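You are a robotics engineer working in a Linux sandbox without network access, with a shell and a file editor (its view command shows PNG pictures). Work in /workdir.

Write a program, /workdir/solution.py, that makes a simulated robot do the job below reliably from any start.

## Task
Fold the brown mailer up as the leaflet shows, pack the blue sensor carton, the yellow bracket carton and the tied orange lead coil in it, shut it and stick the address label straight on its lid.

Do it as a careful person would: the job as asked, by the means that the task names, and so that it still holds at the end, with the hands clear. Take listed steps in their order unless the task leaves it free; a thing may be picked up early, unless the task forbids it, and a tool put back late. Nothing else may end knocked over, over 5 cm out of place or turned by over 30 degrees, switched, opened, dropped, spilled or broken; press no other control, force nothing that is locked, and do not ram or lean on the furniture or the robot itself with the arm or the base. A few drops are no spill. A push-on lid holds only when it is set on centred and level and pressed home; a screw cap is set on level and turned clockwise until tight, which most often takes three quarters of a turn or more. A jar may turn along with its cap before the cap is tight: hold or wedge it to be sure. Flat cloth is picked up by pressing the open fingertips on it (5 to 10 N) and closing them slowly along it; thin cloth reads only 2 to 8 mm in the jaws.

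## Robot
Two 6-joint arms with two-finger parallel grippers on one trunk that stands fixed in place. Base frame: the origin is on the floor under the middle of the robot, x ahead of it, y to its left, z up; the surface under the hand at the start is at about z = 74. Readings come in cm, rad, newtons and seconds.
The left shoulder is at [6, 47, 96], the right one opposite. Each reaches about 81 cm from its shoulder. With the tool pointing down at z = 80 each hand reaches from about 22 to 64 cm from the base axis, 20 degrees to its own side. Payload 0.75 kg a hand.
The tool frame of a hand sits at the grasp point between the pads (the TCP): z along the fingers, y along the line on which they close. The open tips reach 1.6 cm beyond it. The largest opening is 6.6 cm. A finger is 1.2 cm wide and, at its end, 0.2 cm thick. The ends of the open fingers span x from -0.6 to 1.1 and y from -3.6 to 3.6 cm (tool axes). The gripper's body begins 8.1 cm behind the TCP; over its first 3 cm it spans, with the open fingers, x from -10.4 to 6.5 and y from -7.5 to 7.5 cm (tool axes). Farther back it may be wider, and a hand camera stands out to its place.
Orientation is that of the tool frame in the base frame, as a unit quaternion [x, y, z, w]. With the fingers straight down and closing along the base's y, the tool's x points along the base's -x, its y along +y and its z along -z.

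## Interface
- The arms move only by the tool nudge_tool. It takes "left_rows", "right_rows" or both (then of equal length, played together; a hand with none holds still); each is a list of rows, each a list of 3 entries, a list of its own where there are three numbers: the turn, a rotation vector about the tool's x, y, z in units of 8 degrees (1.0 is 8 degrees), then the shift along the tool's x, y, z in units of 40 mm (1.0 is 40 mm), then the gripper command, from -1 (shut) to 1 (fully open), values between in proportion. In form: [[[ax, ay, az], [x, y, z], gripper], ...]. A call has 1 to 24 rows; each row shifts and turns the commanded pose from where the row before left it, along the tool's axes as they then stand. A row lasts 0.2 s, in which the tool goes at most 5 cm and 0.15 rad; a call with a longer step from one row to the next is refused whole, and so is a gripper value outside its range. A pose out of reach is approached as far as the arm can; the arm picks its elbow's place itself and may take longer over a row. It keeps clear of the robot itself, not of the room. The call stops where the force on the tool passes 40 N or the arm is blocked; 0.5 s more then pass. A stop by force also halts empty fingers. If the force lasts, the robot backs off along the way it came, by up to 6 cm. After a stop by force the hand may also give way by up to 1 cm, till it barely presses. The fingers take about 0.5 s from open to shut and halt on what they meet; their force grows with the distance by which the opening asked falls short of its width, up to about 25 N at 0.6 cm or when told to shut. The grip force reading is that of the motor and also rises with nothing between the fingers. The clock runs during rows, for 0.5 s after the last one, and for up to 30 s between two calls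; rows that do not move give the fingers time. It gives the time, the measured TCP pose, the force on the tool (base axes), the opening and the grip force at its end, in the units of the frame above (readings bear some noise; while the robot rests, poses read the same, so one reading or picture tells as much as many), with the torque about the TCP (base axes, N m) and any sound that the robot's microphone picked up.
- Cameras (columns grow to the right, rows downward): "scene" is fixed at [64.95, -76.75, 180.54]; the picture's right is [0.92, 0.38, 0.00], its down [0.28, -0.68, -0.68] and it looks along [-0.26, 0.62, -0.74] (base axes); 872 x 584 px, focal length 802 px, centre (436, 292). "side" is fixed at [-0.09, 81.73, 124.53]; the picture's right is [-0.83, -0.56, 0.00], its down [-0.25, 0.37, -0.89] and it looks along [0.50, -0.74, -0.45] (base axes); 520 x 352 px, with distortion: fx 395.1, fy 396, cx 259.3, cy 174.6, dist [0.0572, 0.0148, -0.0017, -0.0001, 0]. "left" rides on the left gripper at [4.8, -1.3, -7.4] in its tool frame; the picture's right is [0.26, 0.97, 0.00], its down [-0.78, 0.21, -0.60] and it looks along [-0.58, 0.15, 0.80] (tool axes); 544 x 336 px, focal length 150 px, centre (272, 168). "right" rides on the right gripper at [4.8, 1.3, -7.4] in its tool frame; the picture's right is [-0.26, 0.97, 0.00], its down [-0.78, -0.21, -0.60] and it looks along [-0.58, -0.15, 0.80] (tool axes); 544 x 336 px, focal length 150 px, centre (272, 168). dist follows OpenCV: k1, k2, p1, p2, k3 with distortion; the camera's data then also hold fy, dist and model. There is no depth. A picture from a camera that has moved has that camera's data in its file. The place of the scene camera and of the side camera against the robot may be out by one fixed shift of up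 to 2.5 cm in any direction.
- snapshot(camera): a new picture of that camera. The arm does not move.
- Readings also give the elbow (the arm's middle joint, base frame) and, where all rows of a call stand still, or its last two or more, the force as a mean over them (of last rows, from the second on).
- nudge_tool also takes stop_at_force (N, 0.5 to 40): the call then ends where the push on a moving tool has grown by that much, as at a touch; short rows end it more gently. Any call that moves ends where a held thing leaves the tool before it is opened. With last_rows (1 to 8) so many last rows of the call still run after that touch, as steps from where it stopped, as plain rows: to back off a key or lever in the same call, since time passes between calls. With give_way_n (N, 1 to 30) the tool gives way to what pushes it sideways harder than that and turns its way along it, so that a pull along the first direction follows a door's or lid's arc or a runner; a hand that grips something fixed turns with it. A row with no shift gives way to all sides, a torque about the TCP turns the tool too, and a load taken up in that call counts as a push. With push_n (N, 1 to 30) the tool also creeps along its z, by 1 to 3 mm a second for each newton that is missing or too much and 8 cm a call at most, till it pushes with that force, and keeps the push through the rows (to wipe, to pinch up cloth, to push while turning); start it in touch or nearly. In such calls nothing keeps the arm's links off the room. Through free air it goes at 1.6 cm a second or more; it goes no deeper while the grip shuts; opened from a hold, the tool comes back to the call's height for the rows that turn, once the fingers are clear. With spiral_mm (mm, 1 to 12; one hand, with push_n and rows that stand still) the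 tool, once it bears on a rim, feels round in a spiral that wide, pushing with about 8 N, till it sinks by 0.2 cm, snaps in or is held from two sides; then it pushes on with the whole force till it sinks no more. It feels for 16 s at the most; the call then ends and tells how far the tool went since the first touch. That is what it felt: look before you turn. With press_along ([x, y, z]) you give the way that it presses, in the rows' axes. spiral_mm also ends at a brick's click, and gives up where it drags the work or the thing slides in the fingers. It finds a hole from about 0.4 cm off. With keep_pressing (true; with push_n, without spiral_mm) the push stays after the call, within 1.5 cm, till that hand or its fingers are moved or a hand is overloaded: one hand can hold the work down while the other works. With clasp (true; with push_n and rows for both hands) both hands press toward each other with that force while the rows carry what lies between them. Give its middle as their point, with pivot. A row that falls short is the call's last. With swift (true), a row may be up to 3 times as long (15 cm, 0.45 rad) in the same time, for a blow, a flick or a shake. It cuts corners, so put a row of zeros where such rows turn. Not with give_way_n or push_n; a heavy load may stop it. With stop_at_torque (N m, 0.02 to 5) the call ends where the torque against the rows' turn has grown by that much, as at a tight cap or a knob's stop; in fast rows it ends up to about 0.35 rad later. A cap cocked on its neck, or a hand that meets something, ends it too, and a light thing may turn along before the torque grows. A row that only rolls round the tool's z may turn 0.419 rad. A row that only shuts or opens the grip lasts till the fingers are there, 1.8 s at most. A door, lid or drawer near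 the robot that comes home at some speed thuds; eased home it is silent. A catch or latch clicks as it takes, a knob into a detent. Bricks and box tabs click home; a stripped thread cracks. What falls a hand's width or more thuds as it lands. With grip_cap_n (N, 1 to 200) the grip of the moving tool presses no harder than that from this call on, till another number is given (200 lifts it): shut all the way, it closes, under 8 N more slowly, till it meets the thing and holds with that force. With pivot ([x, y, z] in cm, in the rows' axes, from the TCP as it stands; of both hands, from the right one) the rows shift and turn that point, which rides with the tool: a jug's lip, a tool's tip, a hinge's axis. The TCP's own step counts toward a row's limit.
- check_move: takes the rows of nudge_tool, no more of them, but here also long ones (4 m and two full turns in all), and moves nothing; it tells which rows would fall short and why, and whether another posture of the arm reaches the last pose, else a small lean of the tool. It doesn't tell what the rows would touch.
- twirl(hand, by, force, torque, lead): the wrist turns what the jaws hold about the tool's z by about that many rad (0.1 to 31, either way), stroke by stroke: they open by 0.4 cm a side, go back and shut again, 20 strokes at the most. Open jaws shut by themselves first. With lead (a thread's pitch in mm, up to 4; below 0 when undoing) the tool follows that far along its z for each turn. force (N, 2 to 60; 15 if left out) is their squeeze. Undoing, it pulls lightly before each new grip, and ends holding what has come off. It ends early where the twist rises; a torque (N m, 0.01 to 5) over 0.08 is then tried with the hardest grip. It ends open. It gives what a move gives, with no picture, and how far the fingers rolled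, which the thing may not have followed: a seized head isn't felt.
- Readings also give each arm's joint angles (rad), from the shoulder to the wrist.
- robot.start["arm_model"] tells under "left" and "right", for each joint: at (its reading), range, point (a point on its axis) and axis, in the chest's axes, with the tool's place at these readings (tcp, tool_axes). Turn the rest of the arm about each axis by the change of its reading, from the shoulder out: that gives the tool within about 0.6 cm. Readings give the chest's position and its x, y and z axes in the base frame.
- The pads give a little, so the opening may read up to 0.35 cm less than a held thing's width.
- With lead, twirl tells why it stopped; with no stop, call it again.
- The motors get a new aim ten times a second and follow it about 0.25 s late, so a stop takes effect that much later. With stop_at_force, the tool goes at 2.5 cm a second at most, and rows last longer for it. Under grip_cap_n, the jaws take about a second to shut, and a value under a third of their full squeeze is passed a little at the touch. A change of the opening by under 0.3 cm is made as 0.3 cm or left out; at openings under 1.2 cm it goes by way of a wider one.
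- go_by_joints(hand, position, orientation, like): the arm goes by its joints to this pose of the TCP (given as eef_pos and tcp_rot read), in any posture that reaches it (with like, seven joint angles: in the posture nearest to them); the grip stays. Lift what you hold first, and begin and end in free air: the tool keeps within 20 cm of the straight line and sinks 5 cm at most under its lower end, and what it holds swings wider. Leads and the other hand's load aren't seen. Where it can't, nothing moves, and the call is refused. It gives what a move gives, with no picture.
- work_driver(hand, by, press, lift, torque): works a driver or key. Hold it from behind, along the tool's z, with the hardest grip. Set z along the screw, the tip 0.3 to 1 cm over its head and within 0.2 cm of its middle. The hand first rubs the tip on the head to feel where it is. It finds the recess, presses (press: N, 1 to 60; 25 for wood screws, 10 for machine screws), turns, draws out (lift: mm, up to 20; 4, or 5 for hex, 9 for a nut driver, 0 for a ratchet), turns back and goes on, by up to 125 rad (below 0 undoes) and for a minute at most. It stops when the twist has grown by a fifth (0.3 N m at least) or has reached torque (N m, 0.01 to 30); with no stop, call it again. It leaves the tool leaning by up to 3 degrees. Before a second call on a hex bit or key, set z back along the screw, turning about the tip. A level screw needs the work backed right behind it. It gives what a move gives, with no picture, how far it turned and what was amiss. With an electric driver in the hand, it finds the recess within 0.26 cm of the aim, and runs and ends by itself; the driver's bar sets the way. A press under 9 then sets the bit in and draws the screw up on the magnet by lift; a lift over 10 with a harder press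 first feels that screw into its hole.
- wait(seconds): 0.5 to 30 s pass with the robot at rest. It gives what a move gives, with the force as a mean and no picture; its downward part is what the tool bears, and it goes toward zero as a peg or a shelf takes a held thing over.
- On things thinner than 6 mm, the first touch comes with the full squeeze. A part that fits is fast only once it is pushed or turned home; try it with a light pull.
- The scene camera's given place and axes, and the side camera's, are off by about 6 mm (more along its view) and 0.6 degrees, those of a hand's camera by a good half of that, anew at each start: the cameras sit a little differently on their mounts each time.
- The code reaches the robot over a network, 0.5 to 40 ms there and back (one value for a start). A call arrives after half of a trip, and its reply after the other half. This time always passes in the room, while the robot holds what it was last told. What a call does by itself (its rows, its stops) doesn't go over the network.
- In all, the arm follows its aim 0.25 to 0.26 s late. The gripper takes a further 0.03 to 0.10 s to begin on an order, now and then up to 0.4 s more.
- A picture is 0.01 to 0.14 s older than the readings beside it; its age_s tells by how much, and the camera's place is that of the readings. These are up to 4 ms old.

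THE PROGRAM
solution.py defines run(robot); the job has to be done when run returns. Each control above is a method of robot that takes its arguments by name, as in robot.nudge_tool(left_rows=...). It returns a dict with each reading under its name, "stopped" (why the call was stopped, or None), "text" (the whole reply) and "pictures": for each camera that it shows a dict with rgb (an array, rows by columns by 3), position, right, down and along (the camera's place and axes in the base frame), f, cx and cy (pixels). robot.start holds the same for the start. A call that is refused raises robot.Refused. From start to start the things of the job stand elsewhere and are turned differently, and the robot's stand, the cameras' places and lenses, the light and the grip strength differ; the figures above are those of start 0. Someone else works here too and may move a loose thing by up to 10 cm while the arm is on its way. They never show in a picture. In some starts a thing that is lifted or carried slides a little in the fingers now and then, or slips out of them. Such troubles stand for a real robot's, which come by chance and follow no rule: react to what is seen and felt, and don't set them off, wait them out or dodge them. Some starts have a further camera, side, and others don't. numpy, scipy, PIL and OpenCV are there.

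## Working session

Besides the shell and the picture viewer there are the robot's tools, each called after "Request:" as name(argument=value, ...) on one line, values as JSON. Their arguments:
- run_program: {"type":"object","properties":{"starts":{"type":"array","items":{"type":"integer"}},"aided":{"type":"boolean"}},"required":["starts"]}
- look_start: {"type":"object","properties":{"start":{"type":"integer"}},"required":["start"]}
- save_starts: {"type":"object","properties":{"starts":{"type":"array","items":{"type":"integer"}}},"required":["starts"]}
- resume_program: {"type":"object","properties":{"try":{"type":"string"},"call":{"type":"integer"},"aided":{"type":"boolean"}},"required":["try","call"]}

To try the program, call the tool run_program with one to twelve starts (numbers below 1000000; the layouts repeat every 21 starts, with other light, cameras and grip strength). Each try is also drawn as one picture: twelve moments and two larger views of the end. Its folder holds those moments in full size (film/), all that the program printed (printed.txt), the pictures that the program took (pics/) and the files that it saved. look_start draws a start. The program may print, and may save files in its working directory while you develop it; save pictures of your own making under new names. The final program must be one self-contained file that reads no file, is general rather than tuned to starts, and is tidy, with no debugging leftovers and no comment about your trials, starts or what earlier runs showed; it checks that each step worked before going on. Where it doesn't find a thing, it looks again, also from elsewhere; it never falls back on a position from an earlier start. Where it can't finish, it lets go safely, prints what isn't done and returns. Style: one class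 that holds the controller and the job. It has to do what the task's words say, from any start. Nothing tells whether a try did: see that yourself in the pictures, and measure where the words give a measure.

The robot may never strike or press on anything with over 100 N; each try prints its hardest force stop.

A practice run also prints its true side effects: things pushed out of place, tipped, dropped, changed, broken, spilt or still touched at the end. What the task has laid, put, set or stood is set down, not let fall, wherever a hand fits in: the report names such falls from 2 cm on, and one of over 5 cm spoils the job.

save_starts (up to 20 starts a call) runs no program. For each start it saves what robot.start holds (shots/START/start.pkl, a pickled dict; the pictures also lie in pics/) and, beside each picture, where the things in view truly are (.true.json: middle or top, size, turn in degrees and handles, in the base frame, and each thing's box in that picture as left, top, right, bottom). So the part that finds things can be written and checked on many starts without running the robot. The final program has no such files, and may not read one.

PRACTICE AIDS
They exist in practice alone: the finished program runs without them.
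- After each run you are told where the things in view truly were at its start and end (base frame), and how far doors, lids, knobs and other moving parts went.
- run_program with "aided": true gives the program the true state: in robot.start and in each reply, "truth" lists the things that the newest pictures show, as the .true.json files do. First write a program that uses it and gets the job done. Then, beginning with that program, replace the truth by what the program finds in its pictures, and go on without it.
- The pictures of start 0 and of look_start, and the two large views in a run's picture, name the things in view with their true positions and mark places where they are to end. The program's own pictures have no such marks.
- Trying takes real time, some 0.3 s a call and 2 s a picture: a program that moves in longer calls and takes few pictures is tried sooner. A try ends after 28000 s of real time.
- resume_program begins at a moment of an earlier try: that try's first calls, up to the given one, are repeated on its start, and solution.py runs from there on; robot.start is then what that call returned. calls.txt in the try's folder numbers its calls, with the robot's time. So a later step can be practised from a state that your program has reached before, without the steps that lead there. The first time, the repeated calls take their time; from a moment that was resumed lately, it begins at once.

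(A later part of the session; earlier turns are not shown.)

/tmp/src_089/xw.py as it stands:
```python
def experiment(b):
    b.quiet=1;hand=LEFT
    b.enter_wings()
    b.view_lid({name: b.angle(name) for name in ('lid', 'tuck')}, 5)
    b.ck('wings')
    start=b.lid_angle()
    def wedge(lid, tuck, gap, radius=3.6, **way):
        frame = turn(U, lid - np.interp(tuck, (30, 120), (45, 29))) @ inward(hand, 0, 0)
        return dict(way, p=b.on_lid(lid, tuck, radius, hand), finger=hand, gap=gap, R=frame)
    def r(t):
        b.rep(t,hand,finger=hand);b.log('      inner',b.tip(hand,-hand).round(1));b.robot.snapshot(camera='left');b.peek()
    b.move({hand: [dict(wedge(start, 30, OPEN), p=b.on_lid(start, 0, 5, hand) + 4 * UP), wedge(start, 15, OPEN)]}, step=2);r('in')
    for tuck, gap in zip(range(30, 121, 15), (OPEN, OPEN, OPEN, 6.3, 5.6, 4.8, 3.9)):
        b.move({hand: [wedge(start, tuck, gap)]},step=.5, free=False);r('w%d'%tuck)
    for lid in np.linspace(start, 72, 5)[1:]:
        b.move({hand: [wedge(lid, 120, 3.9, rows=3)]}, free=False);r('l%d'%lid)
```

```bash
cd /workdir/src; cat p0.py; cat p1.py
```

```text
"""Fold a die-cut mailer, pack it, shut it and label it, with two arms and their hand cameras.

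Lengths are in cm, forces in N, and angles in degrees unless they are joint readings or estimator
states. The job is written in the mailer's frame: origin under the middle of its floor, u to the
right, v toward the lid, z up. A hand, like a side of the mailer, is -1 (left) or +1 (right).
"""
import re
from contextlib import suppress

import cv2
import numpy as np
from scipy.ndimage import map_coordinates
from scipy.spatial.transform import Rotation

LEFT, RIGHT = -1, 1
NAME = {LEFT: 'left', RIGHT: 'right'}
WALL = {1: 'back', -1: 'front'}
U, V, UP = np.eye(3)
BENCH_Z = 74.0

# Arm: shoulders, links and joint ranges (rad).
SHOULDER = {LEFT: np.array([6., 47., 96.]), RIGHT: np.array([6., -47., 96.])}
UPPER_ARM, FOREARM, WRIST = np.array([5.955, 0., 30.]), 30., 19.97
JOINT_LOW = np.array([-3.0, -1.78, .07, -3.0, .15, -3.0])
JOINT_HIGH = np.array([3.0, 1.19, 3.07, 3.0, 2.16, 3.0])
OPEN, TIP = 6.6, 1.6

# Per joint: its stiffness (N m / rad), the weight on the end of its link, and how far friction makes it trail, unloaded
# (rad) and for its load (rad / N m). SAG is the share of the weight to which the joints give way.
STIFFNESS, LINK_LOAD, SAG = np.array([43., 265., 227., 78., 37., 10.4]), np.array([0, 19, 11.5, 0, 0, 3.6]), .7
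FRICTION, LOAD_FRICTION = np.array([[5.5, .2, 6, 2, 2.2, 5], [0, 2, .8, 0, 0, 0]]) / 1000

# The trunk's plate, and two points of the gripper (tool axes) with how far they must stay ahead of it.
BASE_FRONT, BASE_TOP = 17.5, 83.
HAND_BULK = ((-9 * UP, 8.5), (-9 * U - 11.5 * UP, 2.5))

# An open fingertip's corner (tool axes); in the left camera, the two borders that leave it and their normals (px).
FINGER_CORNER = np.array([.85, 3.36, TIP])
FINGER_BORDERS = {-1: [[(-30, 3), (-.1, -1)], [(-.8, 13), (1, .06)]], 1: [[(27, 14), (.46, -.89)], [(-5, 11), (-.91, -.42)]]}

# Die-cut: for each panel its parent, a point on its crease, the crease's axis and its outline.
CARD = .3
PANELS = {
    'floor': (None, None, None, [(-9.32, -5.65), (9.32, -5.65), (9.32, 5.65), (-9.32, 5.65)]),
    'front': ('floor', (0, -5.65), -U, [(-9, -11.36), (-1, -11.36), (-.7, -10.65), (0, -10.35), (.7, -10.65),
                                        (1, -11.36), (9, -11.36), (9, -5.65), (-9, -5.65)]),
    'back': ('floor', (0, 5.65), U, [(-9, 5.65), (9, 5.65), (9, 11.45), (-9, 11.45)]),
    'lid': ('back', (0, 11.45), U, [(-8.2, 11.45), (8.2, 11.45), (8.2, 22.42), (-8.2, 22.42)]),
    'tuck': ('lid', (0, 22.42), U, [(-7.7, 22.42), (7.7, 22.42), (7.7, 26), (7.3, 27.1), (6.1, 27.7),
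                                    (-6.1, 27.7), (-7.3, 27.1), (-7.7, 26)]),
}
SIDE_PANELS = {
    'front ear': ('front', 9, [(9, -11.2), (11.6, -11), (14, -9.6), (14, -6.3), (13.7, -5.9), (9, -5.9)]),
    'back ear': ('back', 9, [(9, 5.9), (13.7, 5.9), (14, 6.3), (14, 9.6), (11.6, 11), (9, 11.2)]),
    'outer': ('floor', 9.32, [(9.32, -5.65), (15.13, -5.65), (15.13, 5.65), (9.32, 5.65)]),
    'ridge': ('outer', 15.13, [(15.13, -5.35), (15.81, -5.35), (15.81, 5.35), (15.13, 5.35)]),
    'inner': ('ridge', 15.81, [(15.81, -5.35), (21.25, -5.05), (21.25, -4), (21.65, -3.8), (21.65, -2.2),
                               (21.25, -2), (21.25, 2), (21.65, 2.2), (21.65, 3.8), (21.25, 4), (21.25, 5.05),
                               (15.81, 5.35)]),
    'wing': ('lid', 8.2, [(8.2, 11.5), (9.6, 12), (10.75, 13), (11.9, 14.5), (13, 16.3), (13, 19.9), (8.2, 21.8)]),
}
PANELS.update({(name, s): ((parent, s) if parent in SIDE_PANELS else parent, (s * crease, 0), -s * V,
                           [(s * u, v) for u, v in outline[::s]])
               for s in NAME for name, (parent, crease, outline) in SIDE_PANELS.items()})

# Spots by which the flat blank may be dragged, and the frame in which the mailer stands square to the robot.
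DRAG_SPOTS = np.array([(s * u, v, 0.) for s in NAME for u, v in ((18.5, -2.5), (18.5, 2.5), (12, -3), (12, 3), (11.5, 8.3), (11.3, -8.3), (6, -8.7),
                                                                (10.7, 17), (4, 19.5), (1, 23.5), (5, 14), (2, -8))])
SQUARE = np.array([[0., 1, 0], [-1, 0, 0], [0, 0, 1]])

# While a wall is cranked over by an ear: the wall's angles, and the ear's that keep the hand off the bench.
EAR_PATH = {1: ((0, 20, 60, 90, 120, 170), (78, 60, 25, -5, -45, -78)),
            -1: ((0, 20, 40, 70, 90, 150, 170), (88, 88, 75, 22, 2, -45, -47))}

# Rolling a side wall over: u and z of the inner fingertip, the tool's lean, its opening and its pitch.
ROLL_ENTRY = ((22, 8, 35, 0, 0), (23, 1.6, 40, 0, 0), (21.5, 1.6, 48, 0, 0), (19.8, 1.9, 52, 0, 0), (18.6, 2, 52, 0, 0))
ROLL_OVER = ((16.6, 4.7, 60, 0, 0), (14.4, 7.2, 60, 3, 0), (11.8, 8.3, 60, 5.4, 0), (9.5, 8.7, 60, 5.4, 0),
             (7.9, 8.5, 60, 5.4, 0), (6.6, 7.6, 55, 5.4, 3), (6.1, 6.2, 50, 5.4, 7), (6.1, 4.7, 35, 4.4, 13),
             (6.2, 3.6, 18, 3.8, 19), (6.3, 2.5, 6, 3.7, 24), (6.4, 1.2, 0, 3.7, 30))
ROLL_AGAIN = ((19, 11, 45, 5.4, 0), (17, 8.6, 60, 5.4, 0)) + ROLL_OVER[2:]
ROLL_SQUEEZE = ((7.2, 1.4, -4, 2.6, 30), (7.8, 1.6, -4, 1.9, 30), (8.3, 1.8, -4, 1.2, 30), (8.6, 1.9, -4, .2, 30))

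# Pushing the tuck under the lid: its angle, the fingertip's distance from its crease, and the force that it takes.
TUCK_SWEEP = ((30, 3.6, 0), (45, 3.8, .5), (60, 4, 1), (75, 4.3, 1.5), (90, 4.6, 2), (107, 4.6, 2.5), (124, 4.5, 2.5))
LID_HINGE, LID_LENGTH, LID_TOP = np.array([0, 5.65, 5.95]), 10.97, 6.1

# The label: its size, its height on the feeder (base frame), and its middle on the lid.
LABEL_SIZE, LABEL_Z, LABEL_PLACE = (8., 6.), 81.5, np.array([2.3, .15, LID_TOP])

# The goods, in the order of packing: their size; the point where the jaws take them, and the jaws' width before and
# after; their place in the mailer, how far they are slid left to it, and the tool's lean there.
GOODS = {'blue sensor carton': ((7.4, 3.6, 1.8), (np.zeros(3), OPEN, 4.4), (-5.1, .6, 1.2, -12)),
         'yellow bracket carton': ((5.6, 3.6, 1.8), (-V, OPEN, 4.3), (-.7, 1.6, 1.5, 0)),
         'orange lead coil': ((5.2, 5.2, 1.7), (-2 * U, 3.2, 2.7), (4.6, -1.3, 0, 0))}

# Where the left hand has room to turn, and where both hands reach all of the folded mailer (base frame).
FREE, HANDY = np.array([38., 42., BENCH_Z]), np.array([39.5, 2.5])

# The plan of the bench: the base-frame places of its cells.
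CELL = .5
PLAN = np.dstack([*np.mgrid[8:86:CELL, -58:76:CELL], np.full((156, 268), BENCH_Z)])

# Estimator state: per hand 6 joint offsets, 3 of base shift and 6 of camera mount; then a twist of
# the camera that holds for one picture only, the mailer's x, y and yaw, and its crease angles.
HAND_STATE = {LEFT: np.arange(15), RIGHT: np.arange(15, 30)}
WOBBLE, PLACE = np.arange(30, 36), np.arange(36, 39)
CREASE = {name: 38 + i for i, name in enumerate(PANELS) if i}
HAND_SPREAD = [.035] * 6 + [.5] * 3 + [.3] * 3 + [.007] * 3
WOBBLE_SPREAD = [.1] * 3 + [.005] * 3


def unit(v):
    return np.asarray(v, float) / np.linalg.norm(v)


def spin(axis, rad=1.):
    """The matrix of a turn by the rotation vector axis * rad."""
    return cv2.Rodrigues(np.asarray(axis, float) * rad)[0]


def turn(axis, degrees):
    return spin(axis, np.radians(degrees))


def wrap(rad):
    return (rad + np.pi) % (2 * np.pi) - np.pi


def bearing(v):
    return np.arctan2(v[1], v[0])


def tool(camera_side, lean=0., toward=0.):
    """Tool axes: fingers down with the camera at that bearing, then the tips leant toward a bearing."""
    return turn(turn(UP, toward) @ -V, lean) @ turn(UP, camera_side) @ np.diag([1., -1., -1.])


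def inward(hand, lean, camera_side=-90., toward=180., pitch=0.):
    """Tool axes for a hand that leans in from its own side and pitches its tips toward the lid.

    The bearings are the right hand's, and are mirrored for the left.
    """
    return turn(turn(UP, 90 + hand * (toward - 90)) @ -V, lean) @ turn(U, pitch) @ tool(90 + hand * (camera_side - 90))


def forward(hand, q):
    """TCP, tool axes, and each joint's axis and a point on it."""
    point, frame, axes, points = SHOULDER[hand], np.eye(3), [], []
    links = (0 * UP, UPPER_ARM, FOREARM * UP, 0 * UP, 0 * UP, WRIST * UP)
    for angle, axis, link in zip(q, (UP, V, V, UP, V, UP), links):
        axes.append(frame @ axis)
        points.append(point)
        frame = frame @ spin(axis, angle)
        point = point + frame @ link
    return point, frame, np.array(axes), np.array(points)


def inverse(hand, point, frame):
    """Joint angles for a TCP pose, elbow up; beyond reach, those of the stretched arm."""
    wrist = point - WRIST * frame[:, 2] - SHOULDER[hand]
    out, far, upper = np.hypot(*wrist[:2]), np.linalg.norm(wrist), np.linalg.norm(UPPER_ARM)
    waist = bearing(wrist)
    first = np.arctan2(out, wrist[2]) - np.arccos(min((upper ** 2 + far ** 2 - FOREARM ** 2) / (2 * upper * far), 1))
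    second = np.arctan2(out - upper * np.sin(first), wrist[2] - upper * np.cos(first)) % (2 * np.pi)
    shoulder = first - np.arctan2(UPPER_ARM[0], UPPER_ARM[2])
    rest = (spin(UP, waist) @ spin(V, second)).T @ frame
    return np.array([waist, shoulder, second - shoulder, np.arctan2(rest[1, 2], rest[0, 2]),
                     np.arccos(np.clip(rest[2, 2], -1, 1)), np.arctan2(rest[2, 1], -rest[2, 0])])


class MailerJob:
    """The arms' controller, the estimator of the mailer's state, and the job itself."""

    def __init__(self, robot):
        self.robot, self.last = robot, robot.start
        self.state = np.zeros(39 + len(CREASE))
        self.cover = np.diag(np.square(HAND_SPREAD * 2 + WOBBLE_SPREAD + [0.] * (3 + len(CREASE))) + 1e-6)
        self.command, self.aim, self.gap, self.force, self.heading, self.lag, self.mount = ({} for _ in range(7))
        for hand in NAME:
            point, frame = self.command[hand] = self.reading(hand)
            place, axes = self.stated_camera(self.last['pictures'][NAME[hand]])
            self.mount[hand] = frame.T @ (place - point), frame.T @ axes
            self.aim[hand], self.force[hand] = self.joints(hand), np.zeros(3)
            self.gap[hand] = min(self.opening(hand), OPEN)
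            self.heading[hand], self.lag[hand] = np.zeros(6), np.zeros((2, 6))
        self.unsure, self.cast, self.clicks, self.packing = set(NAME), {}, 0, False
        self.tips = []  #D
        self.state[PLACE] = 35, 0, -np.pi / 2
        self.bench_edge, self.leaflet, self.goods, self.views = 33., 58., {}, []

    # ------------------------------------------------------------------ arms

    def reading(self, hand):
        return (np.array(self.last[NAME[hand] + '_eef_pos'], float),
                Rotation.from_quat(self.last[NAME[hand] + '_tcp_rot']).as_matrix())

    def joints(self, hand):
        return inverse(hand, *self.reading(hand))

    def opening(self, hand):
        return self.last[NAME[hand] + '_finger_gap']

    def mailer_frame(self, state=None):
        x, y, yaw = (self.state if state is None else state)[PLACE]
        return np.array([x, y, BENCH_Z]), spin(UP, yaw)

    def local(self, point):
        origin, axes = self.mailer_frame()
        return (np.asarray(point, float) - origin) @ axes

    def world(self, point):
        origin, axes = self.mailer_frame()
        return origin + np.asarray(point, float) @ axes.T

    def pose(self, hand, q=None):
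        """The calibrated TCP pose in the mailer's frame, as read or at the joint readings q."""
        error = self.state[HAND_STATE[hand]]
        point, frame = forward(hand, (self.joints(hand) if q is None else q) + error[:6])[:2]
        return self.local(point + error[6:9]), self.mailer_frame()[1].T @ frame

    def solve(self, hand, point, frame):
        """The joint readings for a TCP pose in the mailer's frame, or None where it is out of reach."""
        error = self.state[HAND_STATE[hand]]
        q = inverse(hand, self.world(point) - error[6:9], self.mailer_frame()[1] @ frame)
        reached = q[2] > .25 and (q - error[:6] > JOINT_LOW).all() and (q - error[:6] < JOINT_HIGH).all()
        return q - error[:6] if reached else None

    def tip(self, hand, finger=0):
        """Where a fingertip (+1 or -1 along the tool's y, 0 between the two) is."""
        point, frame = self.pose(hand)
        return point + frame @ [0, finger * self.opening(hand) / 2, TIP]

    def felt(self, hand):
        return np.array(self.last[NAME[hand] + '_force']) @ self.mailer_frame()[1]

    def settle(self, hand):
        """Plan on from where the hand is, not from where it was sent."""
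        self.aim[hand] = self.joints(hand)

    def resting_pose(self, hand, force=np.zeros(3)):
        """The pose to command so that a hand stays where it is."""
        return self.compensate(hand, [(self.joints(hand), 0, force)])[0][0][:2]

    def take_over(self, hand):
        """Give a hand its pose outright: rows are steps from the commanded pose, which is then known again."""
        point, frame = self.resting_pose(hand)
        with suppress(self.robot.Refused):
            self.last = self.robot.go_by_joints(hand=NAME[hand], position=point.tolist(), like=list(self.last[NAME[hand] + '_joint angles']),
                                                orientation=Rotation.from_matrix(frame).as_quat().tolist())
            self.log('   took over', hand, self.last['stopped'], (self.reading(hand)[0] - point).round(2))  #D
            if not self.last['stopped']:
                self.command[hand], self.unsure = (point, frame), self.unsure - {hand}

    def swing_and_roll(self, hand, point, frame):
        """The tool's lean as a rotation vector, and its roll, unwrapped about the wrist's middle."""
        axis = np.cross(frame[:, 2], UP)
        swing = axis / (np.linalg.norm(axis) + 1e-9) * np.arccos(np.clip(-frame[2, 2], -1, 1))
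        middle = bearing(self.world(point - WRIST * frame[:, 2]) - SHOULDER[hand]) + np.pi - self.state[PLACE[2]]
        return np.r_[swing, middle + wrap(bearing(spin(swing).T @ frame[:, 0]) - middle)]

    def trace(self, hand, ways, step):
        """Cut way points into rows of (joint readings, opening, force).

        A way point may give: p, the place of a fingertip; finger, which one; R, the tool's axes; gap;
        F, the force to bear on the work; step, the longest step; rows, the least number of rows;
        sweep, to go straight in the joints' space instead of the room's, as is done where the straight way is barred.
        """
        rows = [(self.aim[hand], self.gap[hand], self.force[hand])]
        for way in ways:
            q, gap, force = rows[-1]
            point, frame = self.pose(hand, q)
            lever = np.array([0, way.get('finger', 0) / 2, 0])
            start = point + frame @ (lever * gap + TIP * UP)
            end, end_frame = np.array(way.get('p', start), float), way.get('R', frame)
            end_gap, end_force = way.get('gap', gap), np.array(way.get('F', force), float)
            attitude = self.swing_and_roll(hand, start, frame)
            change = self.swing_and_roll(hand, end, end_frame) - attitude
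            if np.trace(frame.T @ end_frame) > 2.7:
                change[3] = wrap(change[3])
            count = int(np.ceil(max(way.get('rows', 1), np.linalg.norm(end - start) / way.get('step', step),
                                    np.linalg.norm(change) / .125, abs(end_gap - gap) / 1.7)))
            path = []
            for t in np.arange(1, count + 1) / count:
                *swing, roll = attitude + t * change
                frame, width = spin(swing) @ tool(np.degrees(roll)), gap + t * (end_gap - gap)
                path.append(self.solve(hand, start + t * (end - start) - frame @ (lever * width + TIP * UP), frame))
            if path[-1] is None:
                self.log('unreachable', hand, way, t, rows[-1][0])  #D
                raise RuntimeError(f'the {NAME[hand]} hand cannot reach where it has to')
            if way.get('sweep') or any(p is None for p in path) or np.abs(np.diff([q] + path, axis=0)).max() > 1:
                if not way.get('sweep'): self.log('SWEPT', hand, way, q)  #D
                path = np.linspace(q, path[-1], 2 + int(np.abs((path[-1] - q) * [1.5, 1.5, 1.5, 1, 1, 1]).sum() / .18))[1:]
            rows += [(p, gap + t * (end_gap - gap), force + t * (end_force - force))
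                     for p, t in zip(path, np.arange(1, len(path) + 1) / len(path))]
        return rows[1:]

    def compensate(self, hand, rows):
        """The poses to command so that the soft joints follow the rows, and bear their own weight and the rows' forces."""
        mark, run, poses = self.joints(hand), np.zeros(6), []
        for q, gap, force in rows:
            moved = np.abs(q - mark) > .001
            heading = np.where(moved, np.sign(q - mark), self.heading[hand])
            run = run * (heading == self.heading[hand]) + np.abs(q - mark) * moved
            mark, self.heading[hand] = np.where(moved, q, mark), heading
            point, _, axes, points = forward(hand, q)
            torque = np.cross(axes, point - points) @ self.mailer_frame()[1] @ force / 100
            links = np.diff([*points, point], axis=0) * LINK_LOAD[:, None]
            weight = np.cross(np.cumsum(links[::-1], 0)[::-1], axes)[:, 2] / 100
            learnt = (self.lag[hand][0] * (1 + heading) + self.lag[hand][1] * (1 - heading)) / 2
            lead = learnt + heading * (FRICTION + LOAD_FRICTION * np.abs(weight - torque)) + (torque - SAG * weight) / STIFFNESS
            poses.append((*forward(hand, q + lead)[:2], gap))
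        return poses, run

    def play(self, poses, carrying=False):
        """Send hands through commanded poses, {hand: [(point, axes, opening)]}. True unless they were stopped.

        A call also ends at a row that falls short, and when card slips from between the fingers; unless a thing
        is carried, the hands are then sent on.
        """
        count, done, slips = max(map(len, poses.values())), 0, 0
        while done < count:
            rows, at, marks = {NAME[hand] + '_rows': [] for hand in poses}, dict(self.command), []
            while done < count and len(marks) < 24:
                steps = {hand: (p[done][0] - at[hand][0], Rotation.from_matrix(at[hand][1].T @ p[done][1]).as_rotvec())
                         for hand, p in poses.items()}
                parts = 1 + int(max(max(np.linalg.norm(a) / 4.8, np.linalg.norm(b) / .145) for a, b in steps.values()))
                for hand, (shift, twist) in steps.items():
                    point, frame = at[hand]
                    rows[NAME[hand] + '_rows'].append([(np.degrees(twist) / 8 / parts).tolist(), (shift @ frame / 4 / parts).tolist(),
                                                       float(np.clip(2 * poses[hand][done][2] / OPEN - 1, -1, 1))])
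                    at[hand] = point + shift / parts, frame @ spin(twist / parts)
                marks.append((done, dict(at)))
                done += parts == 1
            self.last = self.robot.nudge_tool(**rows)
            self.clicks += self.last.get('heard', '').count('click')
            self.heard()  #D
            stop = self.last['stopped']
            short = {hand: text for hand in poses for key, text in self.last.items() if key.startswith(NAME[hand] + ' hand out of reach')}
            if stop or short: self.log('!!!', self.robot.n, stop, short)  #D
            row = re.search(r'row (\d+)', stop or ' '.join(short.values()))
            reached, at = marks[min(int(row[1]), len(marks)) - 1 if row else -1]
            if not stop:
                self.command = {**at, **{hand: self.resting_pose(hand, self.force[hand]) for hand in short}}
                done, self.unsure = reached + 1 if short else done, self.unsure | set(short)
                continue
            idle = {hand: (*at[hand], self.gap[hand]) for hand in NAME if hand not in poses}
            self.command, self.unsure = {hand: self.reading(hand) for hand in NAME}, set(NAME)
            if 'left the tool' in stop and not carrying and slips < 5:
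                poses, done, slips = {**poses, **{hand: [pose] * count for hand, pose in idle.items()}}, reached, slips + 1
                continue
            for hand in poses:
                self.force[hand] = np.zeros(3)
                self.settle(hand)
            if any(self.force[hand].any() for hand in idle):
                self.play({hand: [pose] for hand, pose in idle.items()})
            return False
        return True

    def move(self, ways, step=3., free=True, carrying=False):
        """Move one hand or both, {hand: way points}; in free air the joints' lag is learnt. True if not stopped."""
        for hand in self.unsure & set(ways):
            if free and not self.force[hand].any() and self.tip(hand)[2] > 7:
                self.take_over(hand)
        traces = {hand: self.trace(hand, way if isinstance(way, list) else [way], step) for hand, way in ways.items()}
        count = max(map(len, traces.values()))
        poses, runs, before = {}, {}, dict(self.command)
        for hand, trace in traces.items():
            poses[hand], runs[hand] = self.compensate(hand, [trace[((i + 1) * len(trace) - 1) // count] for i in range(count)])
            self.aim[hand], self.gap[hand], self.force[hand] = trace[-1]
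        if not self.play(poses, carrying):
            return False
        for hand in ways:
            gentle = np.linalg.norm(poses[hand][-1][0] - ([before[hand]] + poses[hand])[-2][0]) < 1.4
            if free and gentle and not self.force[hand].any() and hand not in self.unsure:
                miss = np.clip(self.aim[hand] - self.joints(hand), -.01, .01) * (runs[hand] > .01)
                self.lag[hand] += miss * (.45 + .15 * np.outer([1, -1], self.heading[hand]))
        return True

    def go(self, hand, p=None, R=None, free=True, **way):
        """Move one hand to one way point."""
        way.update({key: value for key, value in (('p', p), ('R', R)) if value is not None})
        return self.move({hand: way}, free=free)
```

```bash
cd /workdir/src; cat p8.py; cat xw.py; cat /workdir/X /workdir/W
```

```text
    # ------------------------------------------------------------------ the job

    def gaze_at(self, middle, u, v, distance, side, lean, hands=(LEFT, RIGHT)):
        """Bring each hand's camera to bear on a spot on its own side of a place (base frame). Their views."""
        self.move({hand: self.from_base(self.gaze(middle + SQUARE @ [hand * u, v, 0], distance, SQUARE @ inward(hand, lean, side)))
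                   for hand in hands})
        return [self.snap(hand) for hand in hands]

    def rest(self, hand):
        """Take a hand up and out to its own side."""
        self.move({hand: [dict(p=self.tip(hand) * [1, 1, 0] + max(self.tip(hand)[2], 16) * UP, F=[0, 0, 0]),
                          self.from_base(dict(p=[34, 3 - hand * 24, BENCH_Z + 20], R=SQUARE @ inward(hand, 20), gap=OPEN))]})

    def locate_blank(self, views):
        """Find the flat blank anywhere on the bench: in these views or, failing that, in new ones."""
        for y in (0, 8, -8, None):
            found = self.find_blank(views)
            if found:
                self.state[PLACE] = found
                self.expect(shift=2.5, yaw=4)
                return
            if y is not None:
                views = self.gaze_at(np.array([36, y, BENCH_Z]), 15, 0, 26, -90, 5)
        raise RuntimeError('the blank is nowhere to be seen')

    def survey(self):
        """Find the blank, learn from it where the hands truly are, and find the goods."""
        self.views = [self.prepare(hand, dict(self.last['pictures'][NAME[hand]])) for hand in NAME]
        self.measure_bench(self.views)
        self.locate_blank(self.views)
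        for posture in ((15, 0, 24, -90, 5), (15, 3, 20, 0, 10), (13, 0, 20, 90, 5), (15, -3, 22, 0, 15), (6, 3, 16, -90, 25), (2, -5, 20, -90, 45)):
            views = self.gaze_at(np.clip(self.world(5 * V), [36, -5, 0], [max(self.leaflet - 24, 37), 8, 99]), *posture)
            for view in views:
                self.sight_fingertips(view)
                if not self.absorb(view):
                    self.locate_blank(views)
                    self.absorb(view)
            self.views += views
        self.measure_bench(self.views[2:])
        self.log('bench', self.bench_edge, self.leaflet)  #D
        self.rest(RIGHT)
        self.find_goods(*GOODS)

    def overview(self, hands=(LEFT, RIGHT), flat=False):
        """Look at the mailer with these hands; where it is not as expected, search more widely. The views."""
        for attempt in range(4):
            views = self.gaze_at(self.world(4 * V * flat + 2 * UP), 9, -4 - 2 * flat, 15 + 5 * min(attempt, 2), -90, 40, hands)
            if sum([self.absorb(view) for view in views]) >= (1 if attempt else len(hands)):
                return views
            if flat:
                self.locate_blank(views)
            else:
                self.expect(shift=1 + 2.5 * attempt, yaw=3 + 5 * attempt)
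        raise RuntimeError('the mailer is not where it should be')

    def starting_x(self):
        return np.clip(min(self.leaflet - 28.5, max(self.bench_edge + 9, 32)), 30, 36.3)

    def working_x(self):
        return np.clip(self.bench_edge + 10, 41, 43.5)

    def clear_bench(self):
        """Move the goods out of the way of the folding, and to where they can be taken for packing."""
        pivots = np.array([self.world(4 * V)[:2], [self.working_x() + 4, 6], [self.starting_x() + 4, 9]])
        for name in sorted(GOODS, key=lambda name: -self.goods[name][0][1]) * 3:
            place = self.goods[name][0][:2]
            in_the_way = np.linalg.norm(pivots - place, axis=1).min() < 29.5 or abs(place[0] - self.working_x()) < 10 and place[1] < 46
            if in_the_way or not self.choose_grip(name, False):
                self.park(name)

    def place_blank(self):
        """Drag the blank square to the robot, its lid just short of the leaflet."""
        goal = np.array([self.starting_x(), 9, -np.pi / 2])
        for _ in range(10):
            self.overview(flat=True)
            miss = goal - self.state[PLACE]
            if np.abs(miss[:2]).max() < 1.2 and abs(wrap(miss[2])) < .07:
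                self.state[PLACE[2]] = goal[2] - wrap(miss[2])
                return
            self.drag(*goal[:2])
        raise RuntimeError('the blank would not slide to its place')

    def raise_wall(self, end):
        """Stand the back (+1) or the front (-1) wall up."""
        wall, ear = WALL[end], WALL[end] + ' ear'
        for _ in range(4):
            frame = inward(RIGHT, 0, 90, pitch=10 * (self.state[PLACE[0]] > 37))
            self.go(RIGHT, [9, -2, 12], frame, gap=OPEN)
            self.hold(RIGHT, 5.6, -1.5, frame, OPEN)
            self.expect(shift=.2, yaw=1)
            self.inspect(LEFT, [-10, 5 * end, 0])
            angle = self.pinch_ear(end)
            if angle:
                self.crank_wall(end, angle, self.working_x(), 6)
                self.expect({wall: 90, (ear, LEFT): -12 - 8 * end, (ear, RIGHT): -30 - 12 * end}, 8, shift=.7, yaw=3)
                self.expect({'lid': 0}, 3)
            else:
                self.let_go(LEFT)
                self.expect({(ear, LEFT): 15}, 15, shift=.5, yaw=2)
            self.rise(RIGHT, height=13)
            self.overview()
            self.peek()  #D
            if self.angle(wall) > 70:
                return
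            if self.angle(wall) > 15:
                break
        raise RuntimeError(f'the {wall} wall does not stand')

    def fold_ears(self, hand):
        """Fold both ears of a side in, while the other hand holds the other side's flap down."""
        frame, ends = inward(-hand, 12, 180), list(WALL)
        for _ in range(3):
            self.go(-hand, [-hand * 19, -2, 12], frame, gap=OPEN)
            self.hold(-hand, -hand * 18.5, 0, frame, OPEN)
            for end in ends:
                self.fold_ear(hand, end)
                self.expect({(WALL[end] + ' ear', hand): 86}, 5, shift=.3, yaw=1)
            self.expect({name: self.angle(name) - 3 for name in WALL.values()}, 5)
            self.rise(-hand)
            views = self.overview()
            ends = [end for end in WALL if self.sticks_out((WALL[end] + ' ear', hand), views)]
            self.log('ears out', ends)  #D
            if not ends:
                return
        raise RuntimeError(f'a {NAME[hand]} ear does not stay in')

    def take_front(self, hand):
        for _ in range(3):
            if self.pinch_front(hand):
                return
            self.let_go(hand)
            self.expect({'front': self.angle('front')}, 6, shift=1, yaw=3)
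            self.overview()
        raise RuntimeError('the front wall could not be gripped')

    def lock_side(self, hand):
        """Roll a side wall over its ears and lock it, while the other hand holds the mailer by its front wall."""
        flap, raised, self.clicks = [(part, hand) for part in ('outer', 'ridge', 'inner')], False, 0
        for _ in range(4):
            self.take_front(-hand)
            self.slide(-hand, *((39.5, 11.3) if hand == RIGHT else (44, 4)))
            self.expect({'front': 89}, 2, shift=.5, yaw=2)
            self.inspect(hand, [hand * 11, -3, 2])
            if not raised:
                self.get_under(hand, 21.3 if hand == LEFT else 9.5)
            raised |= self.roll_wall(hand, ROLL_AGAIN if raised else ROLL_OVER) > .6
            if self.clicks:
                break
            self.let_go(-hand)
            self.expect(zip(flap, np.multiply(raised, (60, 45, 75))), 5 + 15 * raised, shift=1, yaw=3)
            self.expect({wall: self.angle(wall) - 2 for wall in WALL.values()}, 5)
            self.overview()
        else:
            raise RuntimeError(f'the {NAME[hand]} wall did not lock')
        self.expect({**dict(zip(flap, (90, 80, 99))), ('front ear', hand): 90, ('back ear', hand): 90}, .5)
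        if hand == RIGHT:
            self.rest(hand)
            self.slide(-hand, *HANDY)
        self.let_go(-hand)
        self.expect({'back': 88}, 3, shift=.5, yaw=1.5)
        self.overview()

    def pack_goods(self):
        self.packing = True
        self.rest(RIGHT)
        for name in GOODS:
            self.pack(name)
        self.ferry(FREE, SQUARE @ inward(LEFT, 10, 180), 14)

    def view_lid(self, angles, spread, hands=(LEFT,)):
        """Look at the lid, expecting its creases to stand near these angles."""
        self.expect(angles, spread, shift=.8, yaw=3)
        self.move({hand: self.gaze([hand * 5, -2, 7], 14, inward(hand, 42)) for hand in hands})
        if not self.look(*hands):
            self.overview(hands)

    def fold_tuck(self):
        """Crease the tuck; a mailer that has strayed is first slid back."""
        for _ in range(4):
            self.view_lid({'lid': 0}, 2, NAME)
            if (np.abs(self.state[PLACE] - [*HANDY, -np.pi / 2]) > (2.5, 3, .12)).any():
                hand = LEFT if self.state[PLACE[1]] > -2 else RIGHT
                self.rest(-hand)
                self.take_front(hand)
                self.slide(hand, *HANDY)
                self.let_go(hand)
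            elif self.crease_tuck(LEFT):
                self.expect({'tuck': 46}, 6, shift=.5, yaw=1)
                self.go(LEFT, [-16, 0, 24], inward(LEFT, 25, 0))
                return
        raise RuntimeError('the tuck could not be gripped')

    def shut(self):
        """Put the wings in, and shut the lid with the tuck inside the front wall."""
        for _ in range(7):
            home = False
            if self.lid_angle() + self.angle('tuck') > 150:
                home = self.press_lid(LEFT)
            elif self.ready_lid():
                self.view_lid({name: self.angle(name) for name in ('lid', 'tuck')}, 5)
                self.ck('wings')  #D
                self.close_lid(LEFT)
            else:
                self.view_lid({name: self.angle(name) for name in ('lid', ('wing', LEFT), ('wing', RIGHT))}, 6, NAME)
                continue
            self.view_lid({'lid': 70, 'tuck': 85}, 15, NAME)
            self.peek()  #D
            if home and self.lid_angle() > 79:
                self.expect({'lid': 91, 'tuck': 89}, 2)
                return
            if self.lid_angle() < 40:
                self.view_lid({('wing', hand): 55 for hand in NAME}, 10, NAME)
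        raise RuntimeError('the lid is not shut')

    def ready_lid(self):
        """Bring the lid to half shut, its wings inside and the mailer held. False if the wings could not be gripped."""
        if self.lid_angle() < 40:
            return self.enter_wings()
        self.pin_lid(RIGHT)
        if self.lid_angle() > 55:
            self.lift_lid(LEFT)
        return True

    def stick_label(self):
        """Take the label off its feeder, stick it on the lid, and check that it sits straight."""
        for _ in range(3):
            seen = self.find_label()
            if not seen:
                raise RuntimeError('the label is not on its feeder')
            self.lab('found')  #D
            swing = self.take_label(*seen)
            self.view_lid({}, 0)
            self.ck('label')  #D
            if self.lay_label(swing):
                break
        else:
            raise RuntimeError('the label could not be peeled off')
        self.rub_label()
        self.move({LEFT: self.gaze(LABEL_PLACE, 12, inward(LEFT, 25))})
        view, axes = self.snap(LEFT), self.mailer_frame()[1] @ turn(UP, 90)
        self.absorb(view)
        seen = self.see_label(view, self.world(LABEL_PLACE), axes, 3)
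        self.lab('end')  #D
        if not seen or abs(seen[1][:, 0] @ axes[:, 1]) > .1:
            raise RuntimeError('the label is not seen straight on the lid')

    def steps(self):
        return (('find the blank and the goods', self.survey), ('move the goods aside', self.clear_bench),
                ('lay the blank square', self.place_blank),
                ('raise the back wall', lambda: self.raise_wall(1)), ('raise the front wall', lambda: self.raise_wall(-1)),
                ('fold the left ears in', lambda: self.fold_ears(LEFT)), ('fold the right ears in', lambda: self.fold_ears(RIGHT)),
                ('lock the left wall', lambda: self.lock_side(LEFT)), ('lock the right wall', lambda: self.lock_side(RIGHT)),
                ('pack the goods', self.pack_goods), ('crease the tuck', self.fold_tuck), ('shut the lid', self.shut),
                ('stick the label on', self.stick_label))

    def withdraw(self, hand):
        """Set down what a hand still carries, let go, and take the hand clear."""
        self.settle(hand)
        if hand == LEFT and not self.gap[hand] and self.opening(hand) > 1:
            self.set_down(self.tip(hand) * [1, 1, 0] + .5 * UP)
        self.let_go(hand, min(self.opening(hand) + 2, OPEN))
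        self.rest(hand)

    def run(self):
        left = list(self.steps())
        try:
            while left:
                left[0][1]()
                del left[0]
            print('The mailer is folded, packed, shut and labelled.')
        except (RuntimeError, self.robot.Refused) as trouble:
            print(f'Stopped: {trouble}. Not done:', ', '.join(what for what, _ in left))
        for hand in NAME:
            try:
                self.withdraw(hand)
            except (RuntimeError, self.robot.Refused) as trouble:
                print(f'The {NAME[hand]} hand stays where it is: {trouble}.')
def experiment(b):
    b.quiet=1;hand=LEFT
    b.move({RIGHT:dict(F=-24*UP,rows=2)},free=False);b.rep('pin',RIGHT)
    b.state[HAND_STATE[LEFT][6]]-=DV;b.state[HAND_STATE[LEFT][8]]-=DZ
    b.close_lid(hand);b.peek()
#!/bin/bash
# X exp.py "assignments" run ck
cd /workdir/src; (cat $1; echo "$2") > /tmp/xx.py; python3 mk.py /tmp/xx.py $3 $4
#!/bin/bash
d=$(ls -d /workdir/runs/* | tail -1); echo $d
grep -v -E "^==|look" $d/log.txt | sed -E 's/^ +[0-9]+ t=[0-9]+ //; s/ #[0-9]+ pic[0-9]+ +//; s/ wing[LR]=(8[6-9]|9[0-9])//g' | awk '/ tip /{if(p)print p; p=$0; next}{print p " | " $0; p=""}END{if(p)print p}' | cut -c1-${1:-170}
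```

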